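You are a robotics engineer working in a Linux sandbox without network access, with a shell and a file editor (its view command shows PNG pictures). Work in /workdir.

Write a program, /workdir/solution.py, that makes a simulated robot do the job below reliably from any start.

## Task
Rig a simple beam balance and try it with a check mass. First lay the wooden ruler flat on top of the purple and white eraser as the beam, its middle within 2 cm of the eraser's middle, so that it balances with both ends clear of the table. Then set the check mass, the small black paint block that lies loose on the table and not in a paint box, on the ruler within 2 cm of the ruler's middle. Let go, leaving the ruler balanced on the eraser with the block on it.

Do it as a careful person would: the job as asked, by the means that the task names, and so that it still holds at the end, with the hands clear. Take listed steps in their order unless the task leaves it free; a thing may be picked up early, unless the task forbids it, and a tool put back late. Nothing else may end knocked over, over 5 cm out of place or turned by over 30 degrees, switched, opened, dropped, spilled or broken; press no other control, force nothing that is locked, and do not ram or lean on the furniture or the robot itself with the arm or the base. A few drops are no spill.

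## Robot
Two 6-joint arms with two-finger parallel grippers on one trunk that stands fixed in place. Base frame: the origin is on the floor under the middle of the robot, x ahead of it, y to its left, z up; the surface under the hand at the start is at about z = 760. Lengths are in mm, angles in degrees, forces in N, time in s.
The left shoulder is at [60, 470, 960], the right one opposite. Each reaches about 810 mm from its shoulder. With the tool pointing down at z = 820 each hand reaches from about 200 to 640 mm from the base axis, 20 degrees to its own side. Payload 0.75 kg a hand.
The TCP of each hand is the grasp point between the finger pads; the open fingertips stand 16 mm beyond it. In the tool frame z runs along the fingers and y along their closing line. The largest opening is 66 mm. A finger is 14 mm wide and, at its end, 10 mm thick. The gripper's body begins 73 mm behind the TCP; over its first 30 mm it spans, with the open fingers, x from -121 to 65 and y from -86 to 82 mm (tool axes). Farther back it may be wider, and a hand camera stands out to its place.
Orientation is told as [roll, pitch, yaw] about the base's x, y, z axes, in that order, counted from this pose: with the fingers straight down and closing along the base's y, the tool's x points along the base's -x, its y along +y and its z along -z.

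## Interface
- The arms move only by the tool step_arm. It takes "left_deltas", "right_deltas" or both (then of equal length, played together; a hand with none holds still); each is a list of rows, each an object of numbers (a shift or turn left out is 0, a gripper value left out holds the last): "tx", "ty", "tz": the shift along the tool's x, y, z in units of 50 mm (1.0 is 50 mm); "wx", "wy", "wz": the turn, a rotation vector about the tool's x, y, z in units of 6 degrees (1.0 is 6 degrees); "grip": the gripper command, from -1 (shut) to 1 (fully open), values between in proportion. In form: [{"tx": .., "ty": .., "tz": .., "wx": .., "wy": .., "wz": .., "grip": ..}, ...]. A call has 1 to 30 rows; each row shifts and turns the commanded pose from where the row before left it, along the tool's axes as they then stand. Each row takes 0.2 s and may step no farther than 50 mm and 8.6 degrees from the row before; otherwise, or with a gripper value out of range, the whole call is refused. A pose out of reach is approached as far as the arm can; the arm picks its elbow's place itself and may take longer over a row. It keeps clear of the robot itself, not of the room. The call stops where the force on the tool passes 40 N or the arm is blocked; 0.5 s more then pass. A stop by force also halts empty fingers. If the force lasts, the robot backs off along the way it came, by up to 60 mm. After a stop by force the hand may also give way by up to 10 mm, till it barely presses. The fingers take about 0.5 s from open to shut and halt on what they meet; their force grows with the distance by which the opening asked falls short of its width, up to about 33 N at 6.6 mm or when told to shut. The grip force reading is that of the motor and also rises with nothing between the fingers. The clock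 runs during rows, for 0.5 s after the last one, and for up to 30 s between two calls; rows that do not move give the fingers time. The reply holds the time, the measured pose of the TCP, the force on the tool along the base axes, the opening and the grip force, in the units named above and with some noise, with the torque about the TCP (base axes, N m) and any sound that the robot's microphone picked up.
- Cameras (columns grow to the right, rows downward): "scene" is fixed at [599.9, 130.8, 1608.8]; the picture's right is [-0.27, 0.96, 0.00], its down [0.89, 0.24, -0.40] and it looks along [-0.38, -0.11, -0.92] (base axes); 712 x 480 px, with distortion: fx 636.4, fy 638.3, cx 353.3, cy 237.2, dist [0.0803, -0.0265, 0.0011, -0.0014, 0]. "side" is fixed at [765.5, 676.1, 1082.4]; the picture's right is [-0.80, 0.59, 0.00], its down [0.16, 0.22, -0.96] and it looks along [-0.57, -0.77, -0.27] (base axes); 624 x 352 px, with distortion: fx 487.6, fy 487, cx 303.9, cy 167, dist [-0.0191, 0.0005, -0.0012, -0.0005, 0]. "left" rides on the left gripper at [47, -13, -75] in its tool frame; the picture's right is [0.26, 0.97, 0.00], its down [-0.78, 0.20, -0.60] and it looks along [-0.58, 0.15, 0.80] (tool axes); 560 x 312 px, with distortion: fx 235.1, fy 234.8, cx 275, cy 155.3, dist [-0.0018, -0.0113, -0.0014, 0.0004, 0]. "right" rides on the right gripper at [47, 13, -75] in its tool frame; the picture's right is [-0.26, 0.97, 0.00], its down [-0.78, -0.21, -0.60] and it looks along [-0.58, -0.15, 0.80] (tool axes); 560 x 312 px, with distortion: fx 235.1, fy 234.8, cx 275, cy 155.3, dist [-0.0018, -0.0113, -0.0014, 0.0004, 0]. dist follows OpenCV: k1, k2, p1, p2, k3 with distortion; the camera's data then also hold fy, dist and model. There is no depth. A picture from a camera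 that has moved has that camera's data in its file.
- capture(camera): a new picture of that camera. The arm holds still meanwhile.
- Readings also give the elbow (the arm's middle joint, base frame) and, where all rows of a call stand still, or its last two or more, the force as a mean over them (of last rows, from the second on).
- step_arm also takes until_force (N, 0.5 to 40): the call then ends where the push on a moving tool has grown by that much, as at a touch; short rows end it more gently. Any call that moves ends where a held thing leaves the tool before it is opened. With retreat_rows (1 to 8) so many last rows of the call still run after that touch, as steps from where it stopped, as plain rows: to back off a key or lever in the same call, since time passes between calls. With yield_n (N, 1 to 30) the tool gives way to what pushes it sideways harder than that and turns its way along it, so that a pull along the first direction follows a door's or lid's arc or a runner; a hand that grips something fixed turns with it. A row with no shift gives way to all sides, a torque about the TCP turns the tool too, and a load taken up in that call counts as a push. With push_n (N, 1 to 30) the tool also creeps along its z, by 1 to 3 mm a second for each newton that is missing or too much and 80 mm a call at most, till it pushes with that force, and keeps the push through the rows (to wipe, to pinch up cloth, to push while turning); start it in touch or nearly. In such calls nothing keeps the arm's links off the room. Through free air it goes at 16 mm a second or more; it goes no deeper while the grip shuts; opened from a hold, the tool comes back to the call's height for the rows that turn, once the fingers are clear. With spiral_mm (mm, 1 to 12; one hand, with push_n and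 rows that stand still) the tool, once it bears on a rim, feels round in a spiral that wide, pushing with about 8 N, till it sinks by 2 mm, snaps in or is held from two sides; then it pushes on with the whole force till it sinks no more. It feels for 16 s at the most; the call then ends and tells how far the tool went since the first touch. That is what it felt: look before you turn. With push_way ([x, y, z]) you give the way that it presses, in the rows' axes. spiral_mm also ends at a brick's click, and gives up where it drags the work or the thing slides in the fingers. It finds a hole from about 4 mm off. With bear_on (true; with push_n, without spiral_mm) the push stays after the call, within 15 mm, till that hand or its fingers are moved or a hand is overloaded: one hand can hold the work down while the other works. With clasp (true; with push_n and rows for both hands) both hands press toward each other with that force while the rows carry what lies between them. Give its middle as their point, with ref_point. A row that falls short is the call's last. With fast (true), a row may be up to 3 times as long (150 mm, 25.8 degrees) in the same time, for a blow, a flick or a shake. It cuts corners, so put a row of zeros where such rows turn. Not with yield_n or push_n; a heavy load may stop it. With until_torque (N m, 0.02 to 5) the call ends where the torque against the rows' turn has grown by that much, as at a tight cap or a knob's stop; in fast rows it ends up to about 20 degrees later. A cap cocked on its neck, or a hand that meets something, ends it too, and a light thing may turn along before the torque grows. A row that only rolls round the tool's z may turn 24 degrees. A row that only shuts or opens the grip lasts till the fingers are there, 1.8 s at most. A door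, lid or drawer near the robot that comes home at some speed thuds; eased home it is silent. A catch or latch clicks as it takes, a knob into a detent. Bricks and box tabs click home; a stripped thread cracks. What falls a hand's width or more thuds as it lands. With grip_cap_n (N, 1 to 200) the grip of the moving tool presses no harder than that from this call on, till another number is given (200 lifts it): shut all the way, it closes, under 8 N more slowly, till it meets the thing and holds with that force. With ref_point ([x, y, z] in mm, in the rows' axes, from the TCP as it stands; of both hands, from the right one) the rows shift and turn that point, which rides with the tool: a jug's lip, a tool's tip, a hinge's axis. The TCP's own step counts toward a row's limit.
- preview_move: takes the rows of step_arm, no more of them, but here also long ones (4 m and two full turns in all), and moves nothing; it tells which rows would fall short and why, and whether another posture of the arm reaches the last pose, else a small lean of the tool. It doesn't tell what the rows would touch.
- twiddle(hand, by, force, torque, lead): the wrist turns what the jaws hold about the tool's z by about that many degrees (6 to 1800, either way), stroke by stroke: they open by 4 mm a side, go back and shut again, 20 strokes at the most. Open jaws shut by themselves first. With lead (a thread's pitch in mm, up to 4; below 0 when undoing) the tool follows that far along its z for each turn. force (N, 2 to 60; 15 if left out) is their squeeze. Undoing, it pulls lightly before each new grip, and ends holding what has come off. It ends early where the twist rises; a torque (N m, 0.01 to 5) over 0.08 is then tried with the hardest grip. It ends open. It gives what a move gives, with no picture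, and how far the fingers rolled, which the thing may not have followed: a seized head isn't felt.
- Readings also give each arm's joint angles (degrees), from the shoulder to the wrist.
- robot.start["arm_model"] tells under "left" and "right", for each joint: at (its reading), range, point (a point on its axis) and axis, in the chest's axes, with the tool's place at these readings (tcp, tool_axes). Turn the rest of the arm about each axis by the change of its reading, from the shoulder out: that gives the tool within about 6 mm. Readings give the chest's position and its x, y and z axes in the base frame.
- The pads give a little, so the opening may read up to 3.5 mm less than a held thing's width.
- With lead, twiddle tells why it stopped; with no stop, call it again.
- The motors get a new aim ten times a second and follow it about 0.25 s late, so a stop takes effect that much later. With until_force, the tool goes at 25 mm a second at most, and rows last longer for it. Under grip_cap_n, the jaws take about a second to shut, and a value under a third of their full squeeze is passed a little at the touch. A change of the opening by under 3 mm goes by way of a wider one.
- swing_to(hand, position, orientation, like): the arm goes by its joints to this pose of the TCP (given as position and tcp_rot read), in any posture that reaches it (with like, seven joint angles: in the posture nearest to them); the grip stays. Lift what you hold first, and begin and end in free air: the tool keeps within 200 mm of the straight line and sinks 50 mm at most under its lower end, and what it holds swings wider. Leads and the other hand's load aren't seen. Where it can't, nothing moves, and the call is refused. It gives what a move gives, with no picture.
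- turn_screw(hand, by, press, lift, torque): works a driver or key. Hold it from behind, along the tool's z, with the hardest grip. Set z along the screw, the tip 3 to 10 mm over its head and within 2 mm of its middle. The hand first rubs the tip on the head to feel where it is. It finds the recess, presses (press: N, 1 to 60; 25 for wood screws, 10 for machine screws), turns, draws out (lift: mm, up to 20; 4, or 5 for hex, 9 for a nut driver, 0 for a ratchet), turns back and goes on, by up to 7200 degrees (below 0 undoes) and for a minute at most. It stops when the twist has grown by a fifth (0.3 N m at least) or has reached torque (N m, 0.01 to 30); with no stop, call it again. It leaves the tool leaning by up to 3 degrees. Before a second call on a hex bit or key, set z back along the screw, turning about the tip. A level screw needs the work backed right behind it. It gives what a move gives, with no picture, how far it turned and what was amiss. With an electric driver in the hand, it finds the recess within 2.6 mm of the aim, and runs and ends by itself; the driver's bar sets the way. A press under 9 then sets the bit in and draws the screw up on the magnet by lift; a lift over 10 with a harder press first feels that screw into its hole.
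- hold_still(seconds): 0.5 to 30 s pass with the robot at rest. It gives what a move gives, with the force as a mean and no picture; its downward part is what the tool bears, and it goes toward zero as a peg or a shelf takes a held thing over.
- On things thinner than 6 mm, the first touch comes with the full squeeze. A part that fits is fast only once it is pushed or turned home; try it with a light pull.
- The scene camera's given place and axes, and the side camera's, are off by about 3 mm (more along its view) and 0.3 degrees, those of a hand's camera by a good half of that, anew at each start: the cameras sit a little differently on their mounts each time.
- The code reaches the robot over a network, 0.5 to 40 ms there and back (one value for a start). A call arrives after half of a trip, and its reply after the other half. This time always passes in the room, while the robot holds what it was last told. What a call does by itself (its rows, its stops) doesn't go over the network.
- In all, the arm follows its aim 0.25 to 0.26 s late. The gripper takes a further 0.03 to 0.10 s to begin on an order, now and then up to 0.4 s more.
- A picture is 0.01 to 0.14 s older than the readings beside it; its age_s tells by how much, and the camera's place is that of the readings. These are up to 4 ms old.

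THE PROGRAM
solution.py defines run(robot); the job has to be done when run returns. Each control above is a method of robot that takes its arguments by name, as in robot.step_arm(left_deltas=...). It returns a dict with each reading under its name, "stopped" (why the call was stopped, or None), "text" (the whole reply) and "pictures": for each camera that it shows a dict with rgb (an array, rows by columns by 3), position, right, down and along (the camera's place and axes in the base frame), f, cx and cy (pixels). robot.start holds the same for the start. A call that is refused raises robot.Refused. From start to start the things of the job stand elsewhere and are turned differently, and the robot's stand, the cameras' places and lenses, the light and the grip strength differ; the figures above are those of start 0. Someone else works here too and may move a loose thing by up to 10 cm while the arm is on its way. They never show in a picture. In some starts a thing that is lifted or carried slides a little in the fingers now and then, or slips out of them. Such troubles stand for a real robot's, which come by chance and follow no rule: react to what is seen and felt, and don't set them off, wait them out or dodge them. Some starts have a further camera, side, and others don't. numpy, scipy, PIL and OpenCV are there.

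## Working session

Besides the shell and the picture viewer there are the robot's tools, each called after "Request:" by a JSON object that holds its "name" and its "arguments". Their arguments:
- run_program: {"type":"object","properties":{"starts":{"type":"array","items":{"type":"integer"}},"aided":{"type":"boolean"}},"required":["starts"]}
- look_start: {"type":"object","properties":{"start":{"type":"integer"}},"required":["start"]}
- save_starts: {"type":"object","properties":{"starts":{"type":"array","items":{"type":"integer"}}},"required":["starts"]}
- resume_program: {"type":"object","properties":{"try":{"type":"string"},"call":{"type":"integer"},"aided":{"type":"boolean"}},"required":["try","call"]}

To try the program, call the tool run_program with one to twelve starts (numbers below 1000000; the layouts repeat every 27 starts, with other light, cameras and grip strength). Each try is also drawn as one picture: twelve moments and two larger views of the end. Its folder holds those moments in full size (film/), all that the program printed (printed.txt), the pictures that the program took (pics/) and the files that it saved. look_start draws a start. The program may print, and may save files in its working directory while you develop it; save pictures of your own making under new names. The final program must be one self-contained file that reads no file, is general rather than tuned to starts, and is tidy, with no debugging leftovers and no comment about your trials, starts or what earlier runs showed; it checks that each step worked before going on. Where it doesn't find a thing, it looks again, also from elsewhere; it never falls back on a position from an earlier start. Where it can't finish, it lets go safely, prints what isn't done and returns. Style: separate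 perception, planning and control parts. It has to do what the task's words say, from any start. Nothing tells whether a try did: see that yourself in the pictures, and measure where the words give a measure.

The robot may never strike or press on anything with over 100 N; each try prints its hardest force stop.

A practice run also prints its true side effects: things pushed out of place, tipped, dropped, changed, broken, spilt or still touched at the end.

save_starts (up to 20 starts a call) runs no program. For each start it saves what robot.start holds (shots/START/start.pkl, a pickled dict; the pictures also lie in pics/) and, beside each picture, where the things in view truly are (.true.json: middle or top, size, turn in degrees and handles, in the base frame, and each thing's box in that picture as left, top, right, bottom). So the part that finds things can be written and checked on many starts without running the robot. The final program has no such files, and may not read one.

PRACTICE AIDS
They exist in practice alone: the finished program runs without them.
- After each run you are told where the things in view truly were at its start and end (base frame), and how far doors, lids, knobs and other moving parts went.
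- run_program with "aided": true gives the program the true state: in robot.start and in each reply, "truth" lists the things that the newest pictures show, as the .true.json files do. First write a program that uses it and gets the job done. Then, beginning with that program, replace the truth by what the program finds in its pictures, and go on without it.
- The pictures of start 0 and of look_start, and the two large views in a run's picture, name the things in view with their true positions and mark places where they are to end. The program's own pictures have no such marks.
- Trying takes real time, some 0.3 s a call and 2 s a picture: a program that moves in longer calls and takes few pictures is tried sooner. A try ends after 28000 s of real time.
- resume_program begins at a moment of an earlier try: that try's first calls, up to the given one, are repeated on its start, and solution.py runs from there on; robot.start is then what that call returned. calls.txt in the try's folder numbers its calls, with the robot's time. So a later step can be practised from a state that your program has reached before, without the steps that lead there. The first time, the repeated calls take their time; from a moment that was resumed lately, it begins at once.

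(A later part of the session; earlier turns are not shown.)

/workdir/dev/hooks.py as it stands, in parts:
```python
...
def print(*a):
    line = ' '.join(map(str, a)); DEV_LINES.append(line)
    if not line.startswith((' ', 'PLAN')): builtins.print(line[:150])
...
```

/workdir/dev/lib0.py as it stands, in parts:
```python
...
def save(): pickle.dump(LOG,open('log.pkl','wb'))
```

Request:
{"name": "run_program", "arguments": {"starts": [8022,6016]}}

```text
start 8022: the program ran to its end; ended at 227 s after 162 calls; force stops 0; side effects: none; picture: runs/013_start8022/film.png
truly, at the start (base frame, mm): ruler middle [309.0, 41.0, 761.0], turned 73.0 degrees; eraser middle [438.0, 16.0, 766.0], turned 1.0 degrees; lamp black paint pan middle [490.0, -72.0, 765.0], turned 20.0 degrees; wide wash brush middle [600.0, 330.0, 765.0], turned 78.0 degrees; dryer heat switch middle [652.0, -145.0, 801.0], slid to 16.0 (shut 0.0, open 16.0); dryer speed switch middle [672.0, -149.0, 805.0], slid to -0.0 (shut 0.0, open 16.0); cool shot button middle [705.0, -139.0, 791.0], slid to -0.0 (shut 0.0, open 4.0); white painting panel middle [725.0, 335.0, 765.0], turned -86.0 degrees
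truly, at the end (base frame, mm): ruler middle [439.0, 17.0, 773.0], turned 161.0 degrees; eraser middle [438.0, 16.0, 766.0], turned 1.0 degrees; lamp black paint pan middle [441.0, 14.0, 779.0], turned 59.0 degrees; pencil middle [600.0, 530.0, 764.0], turned -78.0 degrees; dryer cord middle [642.0, -521.0, 766.0]; wide wash brush middle [600.0, 330.0, 765.0], turned 78.0 degrees; pen middle [650.0, 520.0, 765.0], turned -85.0 degrees; eraser middle [600.0, 700.0, 766.0], turned -60.0 degrees
truly, parts that move: dryer heat switch slides from 0 (shut) to 16 (open) mm: 16 at the start, 16 to 16 on the way, 16 at the end; dryer speed switch slides from 0 (shut) to 16 (open) mm: -0 at the start, -0 to -0 on the way, -0 at the end; cool shot button slides from 0 (shut) to 4 (open) mm: -0 at the start, -0 to -0 on the way, -0 at the end; dryer filter lid turns from 0 (shut) to 110 (open) degrees: -0 at the start, -0 to -0 on the way, -0 at the end
Looking again: the ruler is not where it was seen.
Done: the ruler is balanced 1 mm off the eraser's middle, with the block 3 mm off its own.

start 6016: the program ran to its end; ended at 332 s after 252 calls; force stops 0; side effects: none; picture: runs/013_start6016/film.png
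truly, at the start (base frame, mm): ruler middle [297.0, 112.0, 761.0], turned -106.0 degrees; eraser middle [431.0, 89.0, 766.0], turned -107.0 degrees; lamp black paint pan middle [486.0, -142.0, 765.0], turned -149.0 degrees; dryer heat switch middle [653.0, -195.0, 801.0], slid to 16.0 (shut 0.0, open 16.0); dryer speed switch middle [672.0, -199.0, 805.0], slid to -0.0 (shut 0.0, open 16.0); cool shot button middle [705.0, -188.0, 791.0], slid to -0.0 (shut 0.0, open 4.0); wide wash brush middle [600.0, 280.0, 765.0], turned 78.0 degrees; hair dryer middle [706.0, -154.0, 806.0], turned -114.0 degrees; dryer filter lid middle [726.0, -286.0, 807.0], turned to -0.0 degrees (shut 0.0, open 110.0); flat brush middle [790.0, -168.0, 764.0], turned 3.0 degrees
truly, at the end (base frame, mm): ruler middle [433.0, 89.0, 773.0], turned -108.0 degrees; eraser middle [431.0, 89.0, 766.0], turned -107.0 degrees; lamp black paint pan middle [433.0, 88.0, 779.0], turned 163.0 degrees; pencil middle [600.0, 480.0, 764.0], turned -78.0 degrees; pen middle [650.0, 470.0, 765.0], turned -85.0 degrees; dryer cord middle [642.0, -571.0, 766.0]; wide wash brush middle [600.0, 280.0, 765.0], turned 78.0 degrees
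truly, parts that move: dryer heat switch slides from 0 (shut) to 16 (open) mm: 16 at the start, 16 to 16 on the way, 16 at the end; dryer speed switch slides from 0 (shut) to 16 (open) mm: -0 at the start, -0 to -0 on the way, -0 at the end; cool shot button slides from 0 (shut) to 4 (open) mm: -0 at the start, -0 to -0 on the way, -0 at the end; dryer filter lid turns from 0 (shut) to 110 (open) degrees: -0 at the start, -0 to -0 on the way, -0 at the end
Looking again: the left hand has lost its load.
Done: the ruler is balanced 1 mm off the eraser's middle, with the block 3 mm off its own.
```

Request:
{"name": "run_program", "arguments": {"starts": [13500,14041,15016,16016,17018,18018,19020,20020,21022,22022,23024,24024]}}

```text
start 13500: the program ran to its end; ended at 390 s after 285 calls; force stops 0; side effects: none; picture: runs/014_start13500/film.png
truly, at the start (base frame, mm): ruler middle [350.0, 174.0, 761.0], turned 93.0 degrees; eraser middle [475.0, 76.0, 766.0], turned -59.0 degrees; lamp black paint pan middle [457.0, -94.0, 765.0], turned -91.0 degrees; dryer heat switch middle [653.0, -95.0, 801.0], slid to 16.0 (shut 0.0, open 16.0); dryer speed switch middle [672.0, -99.0, 805.0], slid to -0.0 (shut 0.0, open 16.0); cool shot button middle [705.0, -88.0, 791.0], slid to -0.0 (shut 0.0, open 4.0); dryer filter lid middle [726.0, -186.0, 807.0], turned to -0.0 degrees (shut 0.0, open 110.0); hair dryer middle [706.0, -54.0, 806.0], turned -114.0 degrees; wide wash brush middle [600.0, 380.0, 765.0], turned 78.0 degrees; dryer cord middle [642.0, -471.0, 766.0]
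truly, at the end (base frame, mm): ruler middle [476.0, 77.0, 773.0], turned 136.0 degrees; eraser middle [475.0, 76.0, 766.0], turned -59.0 degrees; lamp black paint pan middle [476.0, 77.0, 779.0], turned -134.0 degrees; pencil middle [600.0, 580.0, 764.0], turned -78.0 degrees; wide wash brush middle [600.0, 380.0, 765.0], turned 78.0 degrees; dryer cord middle [642.0, -471.0, 766.0]; pen middle [650.0, 570.0, 765.0], turned -85.0 degrees
truly, parts that move: dryer heat switch slides from 0 (shut) to 16 (open) mm: 16 at the start, 16 to 16 on the way, 16 at the end; dryer speed switch slides from 0 (shut) to 16 (open) mm: -0 at the start, -0 to -0 on the way, -0 at the end; cool shot button slides from 0 (shut) to 4 (open) mm: -0 at the start, -0 to -0 on the way, -0 at the end; dryer filter lid turns from 0 (shut) to 110 (open) degrees: -0 at the start, -0 to -0 on the way, -0 at the end
Looking again: the left hand has lost its load.
While backing off: the left hand was stopped: stopped in row 2 (left hand): the held thing left the tool; the commanded pose is now the measured one.
Looking again: the left hand has lost its load.
Done: the ruler is balanced 0 mm off the eraser's middle, with the block 3 mm off its own.

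start 14041: the program ran to its end; ended at 197 s after 134 calls; force stops 0; side effects: none; picture: runs/014_start14041/film.png
truly, at the start (base frame, mm): ruler middle [363.0, -85.0, 761.0], turned 174.0 degrees; eraser middle [431.0, 17.0, 766.0], turned -17.0 degrees; lamp black paint pan middle [490.0, -192.0, 765.0], turned 116.0 degrees; dryer heat switch middle [652.0, -245.0, 801.0], slid to 16.0 (shut 0.0, open 16.0); dryer speed switch middle [672.0, -249.0, 805.0], slid to -0.0 (shut 0.0, open 16.0); wide wash brush middle [600.0, 230.0, 765.0], turned 78.0 degrees; dryer filter lid middle [725.0, -336.0, 807.0], turned to -0.0 degrees (shut 0.0, open 110.0); cool shot button middle [705.0, -239.0, 791.0], slid to -0.0 (shut 0.0, open 4.0); hair dryer middle [706.0, -205.0, 806.0], turned -114.0 degrees; dryer cord middle [642.0, -621.0, 766.0]; white painting panel middle [725.0, 235.0, 765.0], turned -86.0 degrees; stiff bristle brush middle [780.0, -460.0, 765.0], turned -15.0 degrees; flat brush middle [790.0, -219.0, 764.0], turned 3.0 degrees; pencil middle [600.0, 430.0, 764.0], turned -78.0 degrees
truly, at the end (base frame, mm): ruler middle [432.0, 17.0, 773.0], turned -117.0 degrees; eraser middle [431.0, 17.0, 766.0], turned -17.0 degrees; lamp black paint pan middle [430.0, 16.0, 779.0], turned 144.0 degrees; pencil middle [600.0, 430.0, 764.0], turned -78.0 degrees
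truly, parts that move: dryer heat switch slides from 0 (shut) to 16 (open) mm: 16 at the start, 16 to 16 on the way, 16 at the end; dryer speed switch slides from 0 (shut) to 16 (open) mm: -0 at the start, -0 to -0 on the way, -0 at the end; dryer filter lid turns from 0 (shut) to 110 (open) degrees: -0 at the start, -0 to -0 on the way, -0 at the end; cool shot button slides from 0 (shut) to 4 (open) mm: -0 at the start, -0 to -0 on the way, -0 at the end
Done: the ruler is balanced 0 mm off the eraser's middle, with the block 2 mm off its own.

start 15016: the program ran to its end; ended at 232 s after 154 calls; force stops 0; side effects: none; picture: runs/014_start15016/film.png
truly, at the start (base frame, mm): ruler middle [359.0, 145.0, 761.0], turned 109.0 degrees; eraser middle [467.0, 38.0, 766.0], turned -138.0 degrees; lamp black paint pan middle [367.0, -218.0, 765.0], turned -22.0 degrees; dryer heat switch middle [702.0, -195.0, 801.0], slid to 16.0 (shut 0.0, open 16.0); dryer speed switch middle [722.0, -199.0, 805.0], slid to -0.0 (shut 0.0, open 16.0); cool shot button middle [755.0, -189.0, 791.0], slid to -0.0 (shut 0.0, open 4.0); wide wash brush middle [650.0, 280.0, 765.0], turned 78.0 degrees; dryer filter lid middle [775.0, -286.0, 807.0], turned to -0.0 degrees (shut 0.0, open 110.0); hair dryer middle [756.0, -155.0, 806.0], turned -114.0 degrees
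truly, at the end (base frame, mm): ruler middle [468.0, 39.0, 773.0], turned 126.0 degrees; eraser middle [467.0, 38.0, 766.0], turned -138.0 degrees; lamp black paint pan middle [469.0, 42.0, 779.0], turned 52.0 degrees; pencil middle [650.0, 480.0, 764.0], turned -78.0 degrees; eraser middle [650.0, 650.0, 766.0], turned -60.0 degrees
truly, parts that move: dryer heat switch slides from 0 (shut) to 16 (open) mm: 16 at the start, 16 to 16 on the way, 16 at the end; dryer speed switch slides from 0 (shut) to 16 (open) mm: -0 at the start, -0 to -0 on the way, -0 at the end; cool shot button slides from 0 (shut) to 4 (open) mm: -0 at the start, -0 to -0 on the way, -0 at the end; dryer filter lid turns from 0 (shut) to 110 (open) degrees: -0 at the start, -0 to -0 on the way, -0 at the end
Looking again: the ruler is not where it was seen.
Done: the ruler is balanced 1 mm off the eraser's middle, with the block 5 mm off its own.

start 16016: the program ran to its end; ended at 272 s after 191 calls; force stops 0; side effects: none; picture: runs/014_start16016/film.png
truly, at the start (base frame, mm): ruler middle [321.0, 130.0, 761.0], turned 85.0 degrees; eraser middle [466.0, 97.0, 766.0], turned 39.0 degrees; lamp black paint pan middle [332.0, -111.0, 765.0], turned 127.0 degrees; wide wash brush middle [600.0, 230.0, 765.0], turned 78.0 degrees; pencil middle [600.0, 430.0, 764.0], turned -78.0 degrees; pen middle [650.0, 420.0, 765.0], turned -85.0 degrees; white painting panel middle [725.0, 235.0, 765.0], turned -86.0 degrees; marker pen middle [715.0, 420.0, 769.0], turned -98.0 degrees; eraser middle [600.0, 600.0, 766.0], turned -60.0 degrees
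truly, at the end (base frame, mm): ruler middle [465.0, 98.0, 773.0], turned 79.0 degrees; eraser middle [466.0, 97.0, 766.0], turned 39.0 degrees; lamp black paint pan middle [464.0, 95.0, 779.0], turned 160.0 degrees; pencil middle [600.0, 430.0, 764.0], turned -78.0 degrees; pen middle [650.0, 420.0, 765.0], turned -85.0 degrees; dryer cord middle [642.0, -621.0, 766.0]
truly, parts that move: dryer heat switch slides from 0 (shut) to 16 (open) mm: 16 at the start, 16 to 16 on the way, 16 at the end; cool shot button slides from 0 (shut) to 4 (open) mm: -0 at the start, -0 to -0 on the way, -0 at the end; dryer speed switch slides from 0 (shut) to 16 (open) mm: -0 at the start, -0 to -0 on the way, -0 at the end; dryer filter lid turns from 0 (shut) to 110 (open) degrees: -0 at the start, -0 to -0 on the way, -0 at the end
Done: the ruler is balanced 1 mm off the eraser's middle, with the block 3 mm off its own.

start 17018: the program ran to its end; ended at 290 s after 206 calls; force stops 0; side effects: none; picture: runs/014_start17018/film.png
truly, at the start (base frame, mm): ruler middle [369.0, 129.0, 761.0], turned -80.0 degrees; eraser middle [468.0, 63.0, 766.0], turned 104.0 degrees; lamp black paint pan middle [506.0, -49.0, 765.0], turned 59.0 degrees; dryer heat switch middle [702.0, -145.0, 801.0], slid to 16.0 (shut 0.0, open 16.0); dryer speed switch middle [722.0, -149.0, 805.0], slid to -0.0 (shut 0.0, open 16.0); wide wash brush middle [650.0, 330.0, 765.0], turned 78.0 degrees; cool shot button middle [755.0, -139.0, 791.0], slid to -0.0 (shut 0.0, open 4.0); dryer filter lid middle [775.0, -236.0, 807.0], turned to -0.0 degrees (shut 0.0, open 110.0); hair dryer middle [756.0, -105.0, 806.0], turned -114.0 degrees
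truly, at the end (base frame, mm): ruler middle [468.0, 64.0, 773.0], turned -36.0 degrees; eraser middle [468.0, 63.0, 766.0], turned 104.0 degrees; lamp black paint pan middle [465.0, 63.0, 779.0], turned 53.0 degrees; pencil middle [650.0, 530.0, 764.0], turned -78.0 degrees
truly, parts that move: dryer heat switch slides from 0 (shut) to 16 (open) mm: 16 at the start, 16 to 16 on the way, 16 at the end; dryer speed switch slides from 0 (shut) to 16 (open) mm: -0 at the start, -0 to -0 on the way, -0 at the end; cool shot button slides from 0 (shut) to 4 (open) mm: -0 at the start, -0 to -0 on the way, -0 at the end; dryer filter lid turns from 0 (shut) to 110 (open) degrees: -0 at the start, -0 to -0 on the way, -0 at the end
Done: the ruler is balanced 3 mm off the eraser's middle, with the block 2 mm off its own.

start 18018: the program ran to its end; ended at 277 s after 193 calls; force stops 0; side effects: none; picture: runs/014_start18018/film.png
truly, at the start (base frame, mm): ruler middle [327.0, 118.0, 761.0], turned -78.0 degrees; eraser middle [385.0, -113.0, 766.0], turned 121.0 degrees; lamp black paint pan middle [336.0, -180.0, 765.0], turned -82.0 degrees; dryer heat switch middle [652.0, -245.0, 801.0], slid to 16.0 (shut 0.0, open 16.0); wide wash brush middle [600.0, 230.0, 765.0], turned 78.0 degrees; dryer speed switch middle [672.0, -249.0, 805.0], slid to -0.0 (shut 0.0, open 16.0); cool shot button middle [705.0, -239.0, 791.0], slid to -0.0 (shut 0.0, open 4.0); dryer filter lid middle [725.0, -336.0, 807.0], turned to -0.0 degrees (shut 0.0, open 110.0); hair dryer middle [706.0, -205.0, 806.0], turned -114.0 degrees
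truly, at the end (base frame, mm): ruler middle [386.0, -113.0, 773.0], turned 143.0 degrees; eraser middle [385.0, -113.0, 766.0], turned 121.0 degrees; lamp black paint pan middle [385.0, -111.0, 779.0], turned -122.0 degrees; pencil middle [600.0, 430.0, 764.0], turned -78.0 degrees; dryer cord middle [642.0, -621.0, 766.0]; pen middle [650.0, 420.0, 765.0], turned -85.0 degrees
truly, parts that move: dryer heat switch slides from 0 (shut) to 16 (open) mm: 16 at the start, 16 to 16 on the way, 16 at the end; dryer speed switch slides from 0 (shut) to 16 (open) mm: -0 at the start, -0 to -0 on the way, -0 at the end; cool shot button slides from 0 (shut) to 4 (open) mm: -0 at the start, -0 to -0 on the way, -0 at the end; dryer filter lid turns from 0 (shut) to 110 (open) degrees: -0 at the start, -0 to -0 on the way, -0 at the end
Done: the ruler is balanced 1 mm off the eraser's middle, with the block 2 mm off its own.

start 19020: the program ran to its end; ended at 279 s after 201 calls; force stops 0; side effects: none; picture: runs/014_start19020/film.png
truly, at the start (base frame, mm): ruler middle [338.0, 61.0, 761.0], turned 74.0 degrees; eraser middle [451.0, 146.0, 766.0], turned 105.0 degrees; lamp black paint pan middle [471.0, -197.0, 765.0], turned 82.0 degrees; wide wash brush middle [600.0, 230.0, 765.0], turned 78.0 degrees; dryer heat switch middle [652.0, -245.0, 801.0], slid to 16.0 (shut 0.0, open 16.0); pencil middle [600.0, 430.0, 764.0], turned -78.0 degrees; dryer speed switch middle [672.0, -249.0, 805.0], slid to -0.0 (shut 0.0, open 16.0); white painting panel middle [725.0, 235.0, 765.0], turned -86.0 degrees; pen middle [650.0, 420.0, 765.0], turned -85.0 degrees
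truly, at the end (base frame, mm): ruler middle [451.0, 150.0, 773.0], turned 80.0 degrees; eraser middle [451.0, 146.0, 766.0], turned 105.0 degrees; lamp black paint pan middle [448.0, 151.0, 779.0], turned 10.0 degrees; pencil middle [600.0, 430.0, 764.0], turned -78.0 degrees; eraser middle [600.0, 600.0, 766.0], turned -60.0 degrees; dryer cord middle [642.0, -621.0, 766.0]
truly, parts that move: dryer heat switch slides from 0 (shut) to 16 (open) mm: 16 at the start, 16 to 16 on the way, 16 at the end; dryer speed switch slides from 0 (shut) to 16 (open) mm: -0 at the start, -0 to -0 on the way, -0 at the end; cool shot button slides from 0 (shut) to 4 (open) mm: -0 at the start, -0 to -0 on the way, -0 at the end; dryer filter lid turns from 0 (shut) to 110 (open) degrees: -0 at the start, -0 to -0 on the way, -0 at the end
Done: the ruler is balanced 1 mm off the eraser's middle, with the block 2 mm off its own.

start 20020: the program ran to its end; ended at 209 s after 133 calls; force stops 0; side effects: none; picture: runs/014_start20020/film.png
truly, at the start (base frame, mm): ruler middle [367.0, 97.0, 761.0], turned -161.0 degrees; eraser middle [312.0, -34.0, 766.0], turned 114.0 degrees; lamp black paint pan middle [318.0, -179.0, 765.0], turned -133.0 degrees; dryer heat switch middle [652.0, -245.0, 801.0], slid to 16.0 (shut 0.0, open 16.0); dryer speed switch middle [672.0, -249.0, 805.0], slid to -0.0 (shut 0.0, open 16.0); cool shot button middle [705.0, -239.0, 791.0], slid to -0.0 (shut 0.0, open 4.0); dryer filter lid middle [725.0, -336.0, 807.0], turned to -0.0 degrees (shut 0.0, open 110.0); wide wash brush middle [600.0, 230.0, 765.0], turned 78.0 degrees; hair dryer middle [706.0, -205.0, 806.0], turned -114.0 degrees
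truly, at the end (base frame, mm): ruler middle [314.0, -32.0, 773.0], turned -116.0 degrees; eraser middle [312.0, -34.0, 766.0], turned 114.0 degrees; lamp black paint pan middle [316.0, -34.0, 779.0], turned -35.0 degrees; pencil middle [600.0, 430.0, 764.0], turned -78.0 degrees; dryer cord middle [642.0, -621.0, 766.0]; pen middle [650.0, 420.0, 765.0], turned -85.0 degrees
truly, parts that move: dryer heat switch slides from 0 (shut) to 16 (open) mm: 16 at the start, 16 to 16 on the way, 16 at the end; dryer speed switch slides from 0 (shut) to 16 (open) mm: -0 at the start, -0 to -0 on the way, -0 at the end; cool shot button slides from 0 (shut) to 4 (open) mm: -0 at the start, -0 to -0 on the way, -0 at the end; dryer filter lid turns from 0 (shut) to 110 (open) degrees: -0 at the start, -0 to -0 on the way, -0 at the end
Done: the ruler is balanced 3 mm off the eraser's middle, with the block 4 mm off its own.

start 21022: the program ran to its end; ended at 740 s after 506 calls; force stops 0; side effects: none; picture: runs/014_start21022/film.png
truly, at the start (base frame, mm): ruler middle [261.0, -24.0, 761.0], turned 98.0 degrees; eraser middle [380.0, -88.0, 766.0], turned -169.0 degrees; lamp black paint pan middle [348.0, -138.0, 765.0], turned 5.0 degrees; dryer heat switch middle [603.0, -195.0, 801.0], slid to 16.0 (shut 0.0, open 16.0); dryer speed switch middle [622.0, -199.0, 805.0], slid to -0.0 (shut 0.0, open 16.0); dryer filter lid middle [676.0, -286.0, 807.0], turned to -0.0 degrees (shut 0.0, open 110.0); dryer cord middle [592.0, -571.0, 766.0]; cool shot button middle [655.0, -188.0, 791.0], slid to -0.0 (shut 0.0, open 4.0); hair dryer middle [656.0, -154.0, 806.0], turned -114.0 degrees; wide wash brush middle [550.0, 280.0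, 765.0], turned 78.0 degrees; stiff bristle brush middle [730.0, -410.0, 765.0], turned -15.0 degrees
truly, at the end (base frame, mm): ruler middle [381.0, -88.0, 773.0], turned -19.0 degrees; eraser middle [380.0, -88.0, 766.0], turned -169.0 degrees; lamp black paint pan middle [379.0, -89.0, 779.0], turned 67.0 degrees; pencil middle [550.0, 480.0, 764.0], turned -78.0 degrees; dryer cord middle [592.0, -571.0, 766.0]; wide wash brush middle [550.0, 280.0, 765.0], turned 78.0 degrees
truly, parts that move: dryer heat switch slides from 0 (shut) to 16 (open) mm: 16 at the start, 16 to 16 on the way, 16 at the end; dryer speed switch slides from 0 (shut) to 16 (open) mm: -0 at the start, -0 to -0 on the way, -0 at the end; dryer filter lid turns from 0 (shut) to 110 (open) degrees: -0 at the start, -0 to -0 on the way, -0 at the end; cool shot button slides from 0 (shut) to 4 (open) mm: -0 at the start, -0 to -0 on the way, -0 at the end
Looking again: the ruler is not where it was seen.
Looking again: the right hand has lost its load.
Looking again: the right hand has lost its load.
Looking again: the left hand has lost its load.
Looking again: the left hand has lost its load.
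Looking again: the left hand has lost its load.
Looking again: the right hand has lost its load.
Looking again: the right hand has lost its load.
Done: the ruler is balanced 1 mm off the eraser's middle, with the block 2 mm off its own.

start 22022: the program ran to its end; ended at 210 s after 138 calls; force stops 0; side effects: none; picture: runs/014_start22022/film.png
truly, at the start (base frame, mm): ruler middle [302.0, 36.0, 761.0], turned 84.0 degrees; eraser middle [444.0, -80.0, 766.0], turned -85.0 degrees; lamp black paint pan middle [413.0, -193.0, 765.0], turned -146.0 degrees; dryer heat switch middle [603.0, -195.0, 801.0], slid to 16.0 (shut 0.0, open 16.0); dryer speed switch middle [622.0, -199.0, 805.0], slid to -0.0 (shut 0.0, open 16.0); dryer filter lid middle [676.0, -286.0, 807.0], turned to -0.0 degrees (shut 0.0, open 110.0); cool shot button middle [655.0, -188.0, 791.0], slid to -0.0 (shut 0.0, open 4.0); dryer cord middle [592.0, -571.0, 766.0]; hair dryer middle [656.0, -154.0, 806.0], turned -114.0 degrees; wide wash brush middle [550.0, 280.0, 765.0], turned 78.0 degrees; stiff bristle brush middle [730.0, -410.0, 765.0], turned -15.0 degrees; flat brush middle [740.0, -168.0, 764.0], turned 3.0 degrees; white painting panel middle [675.0, 285.0, 765.0], turned -86.0 degrees
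truly, at the end (base frame, mm): ruler middle [443.0, -79.0, 773.0], turned 34.0 degrees; eraser middle [444.0, -80.0, 766.0], turned -85.0 degrees; lamp black paint pan middle [444.0, -81.0, 779.0], turned -66.0 degrees; pencil middle [550.0, 480.0, 764.0], turned -78.0 degrees; eraser middle [550.0, 650.0, 766.0], turned -60.0 degrees; dryer cord middle [592.0, -571.0, 766.0]; pen middle [600.0, 470.0, 765.0], turned -85.0 degrees; wide wash brush middle [550.0, 280.0, 765.0], turned 78.0 degrees; marker pen middle [665.0, 470.0, 769.0], turned -98.0 degrees
truly, parts that move: dryer heat switch slides from 0 (shut) to 16 (open) mm: 16 at the start, 16 to 16 on the way, 16 at the end; dryer speed switch slides from 0 (shut) to 16 (open) mm: -0 at the start, -0 to -0 on the way, -0 at the end; dryer filter lid turns from 0 (shut) to 110 (open) degrees: -0 at the start, -0 to -0 on the way, -0 at the end; cool shot button slides from 0 (shut) to 4 (open) mm: -0 at the start, -0 to -0 on the way, -0 at the end
Done: the ruler is balanced 2 mm off the eraser's middle, with the block 3 mm off its own.

start 23024: the program ran to its end; ended at 265 s after 192 calls; force stops 0; side effects: none; picture: runs/014_start23024/film.png
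truly, at the start (base frame, mm): ruler middle [363.0, 84.0, 761.0], turned 89.0 degrees; eraser middle [487.0, 211.0, 766.0], turned 36.0 degrees; lamp black paint pan middle [464.0, -99.0, 765.0], turned -18.0 degrees; wide wash brush middle [600.0, 330.0, 765.0], turned 78.0 degrees; white painting panel middle [725.0, 335.0, 765.0], turned -86.0 degrees
truly, at the end (base frame, mm): ruler middle [486.0, 213.0, 773.0], turned 71.0 degrees; eraser middle [487.0, 211.0, 766.0], turned 36.0 degrees; lamp black paint pan middle [489.0, 211.0, 779.0], turned -19.0 degrees; pencil middle [600.0, 530.0, 764.0], turned -78.0 degrees; dryer cord middle [642.0, -521.0, 766.0]; wide wash brush middle [600.0, 330.0, 765.0], turned 78.0 degrees; pen middle [650.0, 520.0, 765.0], turned -85.0 degrees
truly, parts that move: dryer heat switch slides from 0 (shut) to 16 (open) mm: 16 at the start, 16 to 16 on the way, 16 at the end; dryer speed switch slides from 0 (shut) to 16 (open) mm: -0 at the start, -0 to -0 on the way, -0 at the end; cool shot button slides from 0 (shut) to 4 (open) mm: -0 at the start, -0 to -0 on the way, -0 at the end; dryer filter lid turns from 0 (shut) to 110 (open) degrees: -0 at the start, -0 to -0 on the way, -0 at the end
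Done: the ruler is balanced 2 mm off the eraser's middle, with the block 4 mm off its own.

start 24024: the program ran to its end; ended at 388 s after 270 calls; force stops 0; side effects: none; picture: runs/014_start24024/film.png
truly, at the start (base frame, mm): ruler middle [362.0, 125.0, 761.0], turned -99.0 degrees; eraser middle [445.0, 162.0, 766.0], turned 64.0 degrees; lamp black paint pan middle [522.0, -182.0, 765.0], turned 41.0 degrees; wide wash brush middle [650.0, 380.0, 765.0], turned 78.0 degrees; dryer heat switch middle [702.0, -95.0, 801.0], slid to 16.0 (shut 0.0, open 16.0); dryer speed switch middle [722.0, -99.0, 805.0], slid to -0.0 (shut 0.0, open 16.0)
truly, at the end (base frame, mm): ruler middle [442.0, 153.0, 773.0], turned -116.0 degrees; eraser middle [449.0, 162.0, 766.0], turned 70.0 degrees; lamp black paint pan middle [444.0, 154.0, 779.0], turned 9.0 degrees; pencil middle [650.0, 580.0, 764.0], turned -78.0 degrees
truly, parts that move: dryer heat switch slides from 0 (shut) to 16 (open) mm: 16 at the start, 16 to 16 on the way, 16 at the end; dryer speed switch slides from 0 (shut) to 16 (open) mm: -0 at the start, -0 to -0 on the way, -0 at the end; cool shot button slides from 0 (shut) to 4 (open) mm: -0 at the start, -0 to -0 on the way, -0 at the end; dryer filter lid turns from 0 (shut) to 110 (open) degrees: -0 at the start, -0 to -0 on the way, -0 at the end
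Looking again: the ruler is not where it was seen.
Looking again: the left hand has lost its load.
Looking again: the left hand has lost its load.
Done: the ruler is balanced 10 mm off the eraser's middle, with the block 3 mm off its own.
```

View /workdir/runs/014_start21022/film.png

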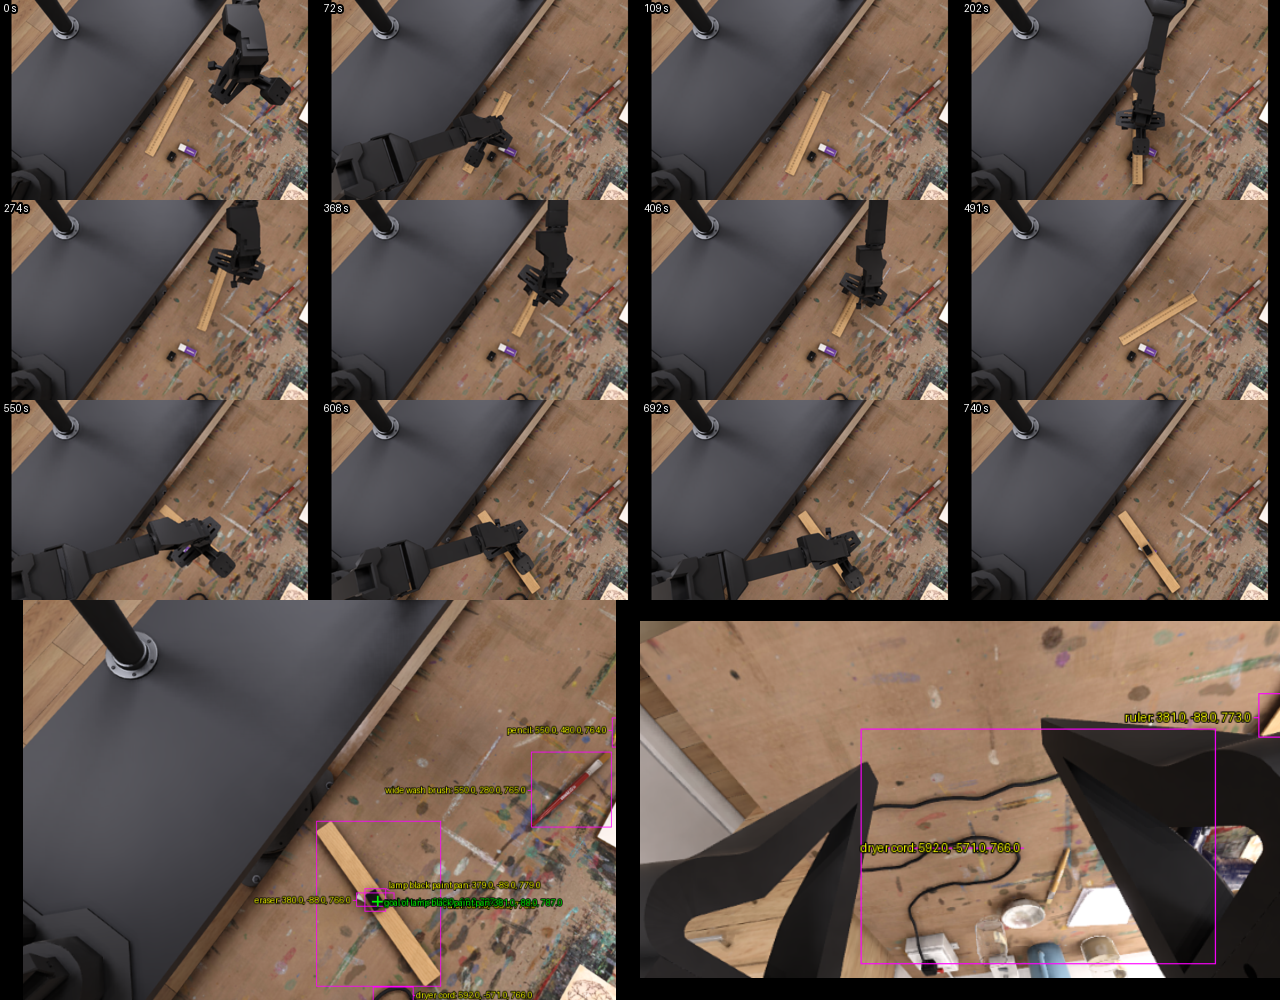

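View /workdir/runs/014_start24024/film.png

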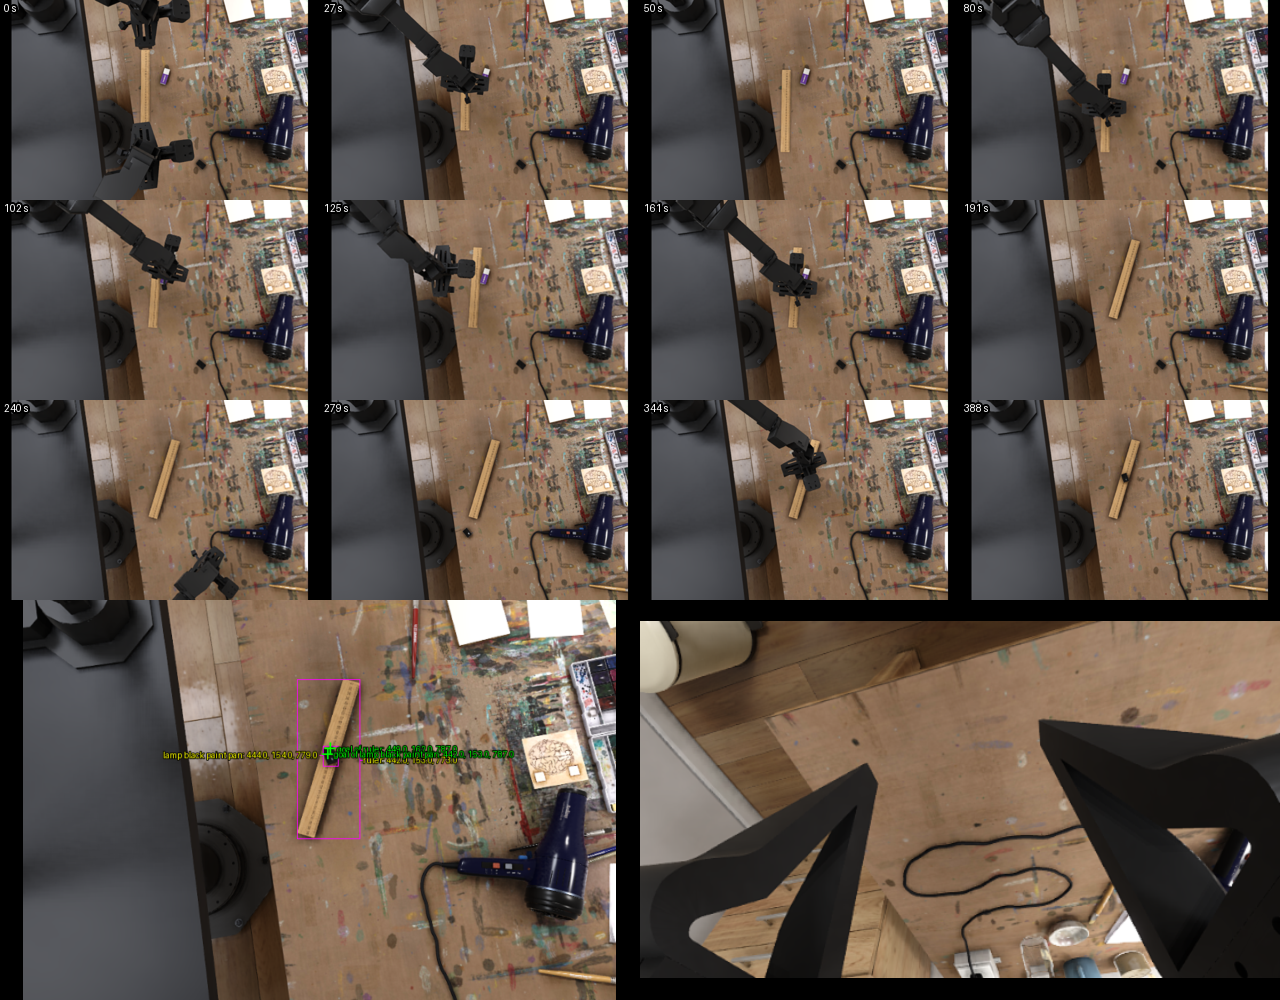

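```bash
cd /workdir && for s in 21022 24024 13500; do ls runs/014_start$s/pics | grep png | sed 's/.png//' | tr '\n' ' '; echo; echo; done
```

```text
000_left 000_right 000_scene 000_side 006_scene 010_right 011_scene 016_right 017_scene 034_scene 038_right 039_scene 044_right 045_scene 060_right 061_scene 083_scene 087_right 088_scene 094_right 095_scene 107_right 108_scene 122_scene 126_right 127_right 128_right 134_left 135_scene 140_left 141_scene 151_left 152_scene 164_left 165_scene 170_left 171_scene 194_scene 198_left 199_scene 204_left 205_scene 216_left 217_scene 236_scene 240_left 241_scene 246_left 247_scene 257_left 258_scene 278_scene 281_left 282_scene 286_left 287_scene 298_left 299_scene 311_scene 314_right 315_scene 320_right 321_scene 333_right 334_scene 359_scene 362_right 363_scene 368_right 369_scene 380_right 381_scene 404_scene 407_right 408_scene 413_right 414_scene 423_right 424_scene 434_right 435_scene 441_right 442_scene 464_scene 467_right 468_right 469_right 472_right 477_right 493_right 500_right 501_scene 506_right 507_scene 527_scene 530_right 531_right 532_right 

000_left 000_right 000_scene 000_side 006_scene 010_left 011_scene 016_left 017_scene 034_scene 038_left 039_scene 044_left 045_scene 058_left 059_scene 087_scene 091_left 092_left 093_left 097_left 098_scene 103_left 104_scene 116_left 117_scene 142_scene 145_left 146_left 148_left 154_right 159_right 179_right 186_right 187_scene 191_right 192_scene 211_scene 214_left 215_left 216_left 220_left 225_left 251_left 260_left 261_scene 268_left 269_scene 290_scene 293_left 294_left 295_left 

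000_left 000_right 000_scene 000_side 006_scene 010_left 011_scene 016_left 017_scene 028_left 029_scene 051_scene 055_left 056_scene 061_left 062_scene 072_left 073_scene 095_scene 099_left 100_scene 105_left 106_scene 117_left 118_scene 130_left 131_scene 134_left 135_scene 158_scene 162_left 163_left 164_left 170_right 176_right 200_right 208_right 209_scene 213_right 214_scene 235_scene 238_left 239_left 240_left 244_left 249_left 270_left 278_left 279_scene 283_left 284_scene 306_scene 309_left 310_left 311_left 
```

```bash
cd /workdir && python3 - <<'E'
from PIL import Image, ImageDraw
names=['060_right','107_right','151_left','216_left','257_left','298_left','333_right','380_right','423_right','434_right','164_left','170_left']
W,H=560,312
im=Image.new('RGB',(W*3,H*4))
for i,n in enumerate(names):
    p=Image.open(f'runs/014_start21022/pics/{n}.png').convert('RGB')
    ImageDraw.Draw(p).text((4,4),n,fill=(255,255,0))
    im.paste(p,(i%3*W,i//3*H))
im.save('/tmp/m3.png')
E
python3 - <<'E'
L=[l.split() for l in open('/workdir/runs/014_start21022/calls.txt')]
o='';p=0
for l in L:
    t=float(l[1]); o+=(f'[{l[0]}C]' if l[3]=='capture' else f'{t-p:.1f}')+' '; p=t
print(o)
E
cat dev/hooks.py; sed -n 1,60p runs/008_start13/printed.txt | cut -c1-200
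```

```text
4.6 0.9 2.6 0.9 [5C] 13.3 1.3 [8C] [9C] 1.3 1.3 0.9 1.2 [14C] [15C] 1.1 1.3 1.3 1.0 0.9 0.9 1.0 0.9 1.7 1.2 1.3 5.2 0.9 [29C] 13.7 1.3 [32C] [33C] 1.4 1.3 1.0 1.1 [38C] [39C] 1.0 1.0 0.9 0.9 1.0 0.9 0.9 0.9 1.0 0.9 0.9 1.0 [52C] [53C] 2.1 0.9 1.0 0.9 2.2 0.9 2.4 1.9 1.0 0.9 0.9 1.0 1.7 1.3 1.2 4.7 0.9 [71C] 14.5 1.3 [74C] [75C] 1.3 1.3 1.0 0.9 1.1 [81C] [82C] 1.1 0.9 0.9 1.0 0.9 0.9 1.0 0.9 0.9 1.0 [93C] [94C] 2.1 1.0 0.9 0.9 1.0 1.5 3.8 2.3 1.6 4.7 0.9 [106C] 11.0 1.0 [109C] [110C] [111C] 8.6 1.0 5.7 1.4 [116C] [117C] 1.5 1.1 1.1 0.9 [122C] [123C] 1.0 1.0 0.9 0.9 1.0 0.9 0.9 1.0 0.9 [133C] [134C] 2.3 1.0 0.9 0.9 1.0 0.9 0.9 1.0 1.3 4.1 [145C] [146C] 2.9 1.2 0.9 0.9 [151C] [152C] 2.7 0.9 1.0 0.9 0.9 1.0 0.9 0.9 1.0 1.9 1.8 0.9 0.9 1.0 0.9 1.7 1.4 1.5 4.1 1.0 [173C] 15.0 1.3 [176C] [177C] 1.4 1.3 1.0 1.1 [182C] [183C] 1.0 1.0 0.9 1.0 0.9 0.9 0.9 1.0 0.9 0.9 [194C] [195C] 2.1 0.9 1.0 0.9 1.9 0.9 2.0 1.3 0.9 0.9 1.0 0.9 1.8 1.3 1.1 5.3 1.0 [213C] 15.9 1.4 [216C] [217C] 1.2 1.3 1.0 1.1 [222C] [223C] 1.0 1.0 0.9 0.9 0.9 1.0 0.9 1.0 0.9 [233C] [234C] 2.2 1.0 0.9 0.9 1.0 1.5 2.3 0.9 1.7 1.6 0.9 0.9 1.0 1.7 1.3 1.2 4.5 0.9 [253C] 14.4 1.3 [256C] [257C] 1.3 1.3 1.2 [261C] [262C] 1.0 1.0 0.9 0.9 1.0 0.9 0.9 1.0 0.9 0.9 [273C] [274C] 2.2 0.9 0.9 1.0 0.9 1.6 3.3 1.5 1.5 5.2 0.9 [286C] 14.0 1.3 [289C] [290C] 1.4 1.4 0.9 1.1 [295C] [296C] 1.1 0.9 1.0 0.9 0.9 1.0 0.9 0.9 0.9 1.0 0.9 [308C] [309C] 2.1 0.9 0.9 1.0 0.9 0.9 1.0 0.9 2.1 0.9 2.0 1.9 1.0 0.9 0.9 1.0 0.9 0.9 1.8 1.3 1.1 5.6 0.9 [333C] 14.9 1.3 [336C] [337C] 1.4 1.4 0.9 1.1 [342C] [343C] 1.0 0.9 1.0 0.9 0.9 1.0 0.9 0.9 1.0 0.9 [354C] [355C] 2.0 1.0 0.9 0.9 1.0 0.9 1.5 6.3 1.0 1.5 2.0 0.9 0.9 1.0 0.9 0.9 1.8 1.3 1.1 4.8 0.9 [377C] 14.9 1.3 [380C] [381C] 1.5 1.3 0.9 1.2 [386C] [387C] 1.1 0.9 0.9 1.0 0.9 1.0 0.9 0.9 [396C]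 [397C] 2.0 1.0 0.9 1.0 0.9 1.1 1.0 1.3 1.7 [407C] [408C] 2.7 0.9 1.1 0.9 0.9 [414C] [415C] 2.4 0.9 0.9 1.0 0.9 1.0 0.9 0.9 0.9 2.2 1.8 0.9 0.9 1.0 0.9 0.9 1.8 1.1 1.4 4.7 0.9 [437C] 9.9 0.9 [440C] [441C] [442C] 8.5 1.7 [445C] 3.3 1.2 0.9 1.2 [450C] 1.3 0.9 0.9 1.0 0.9 0.9 1.0 0.9 0.9 1.0 0.9 0.9 1.0 0.9 [465C] 2.2 0.9 0.9 1.0 1.5 5.5 [472C] [473C] 1.3 0.9 1.0 0.9 [478C] [479C] 1.1 0.9 0.9 1.0 0.9 0.9 1.8 1.3 0.9 1.0 0.9 0.9 1.0 0.9 1.7 1.4 1.3 4.7 1.0 [499C] 8.3 1.0 [502C] [503C] [504C] 5.7 0.9 


import pickle
np.set_printoptions(suppress=True, linewidth=220, precision=1, floatmode='fixed')
DEV_LOG = []
DEV_LINES = []
import builtins
def print(*a):
    line = ' '.join(map(str, a)); DEV_LINES.append(line)
    if not line.startswith((' ', 'PLAN')): builtins.print(line[:150])
DEV_NAMES = {'ruler': 'ruler', 'eraser': 'eraser', 'lamp black paint pan': 'block'}
DEV_LAST = {}
def dev_truth(reply):
    for t in reply.get('truth', []) or []:
        if t['name'] in DEV_NAMES and t['centre'][1] < 480 and t['centre'][0] < 640:
            v = (t['centre'], t['yaw'], t['tilt'])
            if DEV_LAST.get(t['name']) != v:
                DEV_LAST[t['name']] = v; print('      TRUE', DEV_NAMES[t['name']], *v)
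def dev_step(arm, reply, n):
    print('   .', arm.hand[0], reply['time_s'], 'n', n, arm.pose[:3, 3], roll_pitch_yaw(arm.pose), 'F', reply[arm.hand + '_ft_force'], 'T', reply[arm.hand + '_torque'], 'gap', arm.gap, reply[arm.hand + '_finger_force'], reply['stopped'] or '', [l for l in reply['text'].split('\n') if 'sound' in l or 'heard' in l or 'short' in l] or '')
    dev_truth(reply)
def dev_look(arm, reply, view, things, located):
    things = [*things] + ([] if arm.load is None else [arm.carried])
    print('  LOOK', len(DEV_LOG), arm.hand, located, *map(float, view.quality), 'err', arm.error, 'at', arm.pose[:3, 3])
    dev_truth(reply)
    DEV_LOG.append(dict(cam=arm.hand, pic=dict(reply['pictures'][arm.hand]), truth=reply.get('truth'), pose=view.pose, tips=arm.pose, reading=arm.reading, gap=arm.gap, things=[(t.kind, t.pose) for t in things], holding=arm.load is not None))
def dev_scene(reply):
    print('  SCENE', len(DEV_LOG)); dev_truth(reply)
    DEV_LOG.append(dict(cam='scene', pic=dict(reply['pictures']['scene']), truth=reply.get('truth')))
def dev_thing(tag, thing, shares, *more):
    print('  ', tag.upper(), thing.kind, thing.centre, f'hd {thing.heading:.1f} tilt {thing.tilt:.1f}', round(float(shares), 2), *[round(m, 2) for m in more])
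def dev_hold(hold):
    print('   HOLD', hold[:3, 3], Rotation.from_matrix(hold[:3, :3]).as_euler('xyz', degrees=True))
def dev_save():
    pickle.dump(DEV_LOG, open('log.pkl', 'wb')); open('dev.txt', 'w').write('\n'.join(DEV_LINES) + '\n')
def dev_plan(t):
    print('PLAN', t.target.kind, t.grasp.hand, 'turn/offset/lean', t.grasp.turn, t.grasp.offset, t.grasp.lean, '->', t.support, t.target.centre, round(t.target.heading))
Looking again: the left hand has lost its load.
Looking again: the left hand has lost its load.
Looking again: the left hand has lost its load.
Looking again: the ruler is not where it was seen.
Looking again: the ruler is not where it was seen.
Done: the ruler is balanced 2 mm off the eraser's middle, with the block 3 mm off its own.
```

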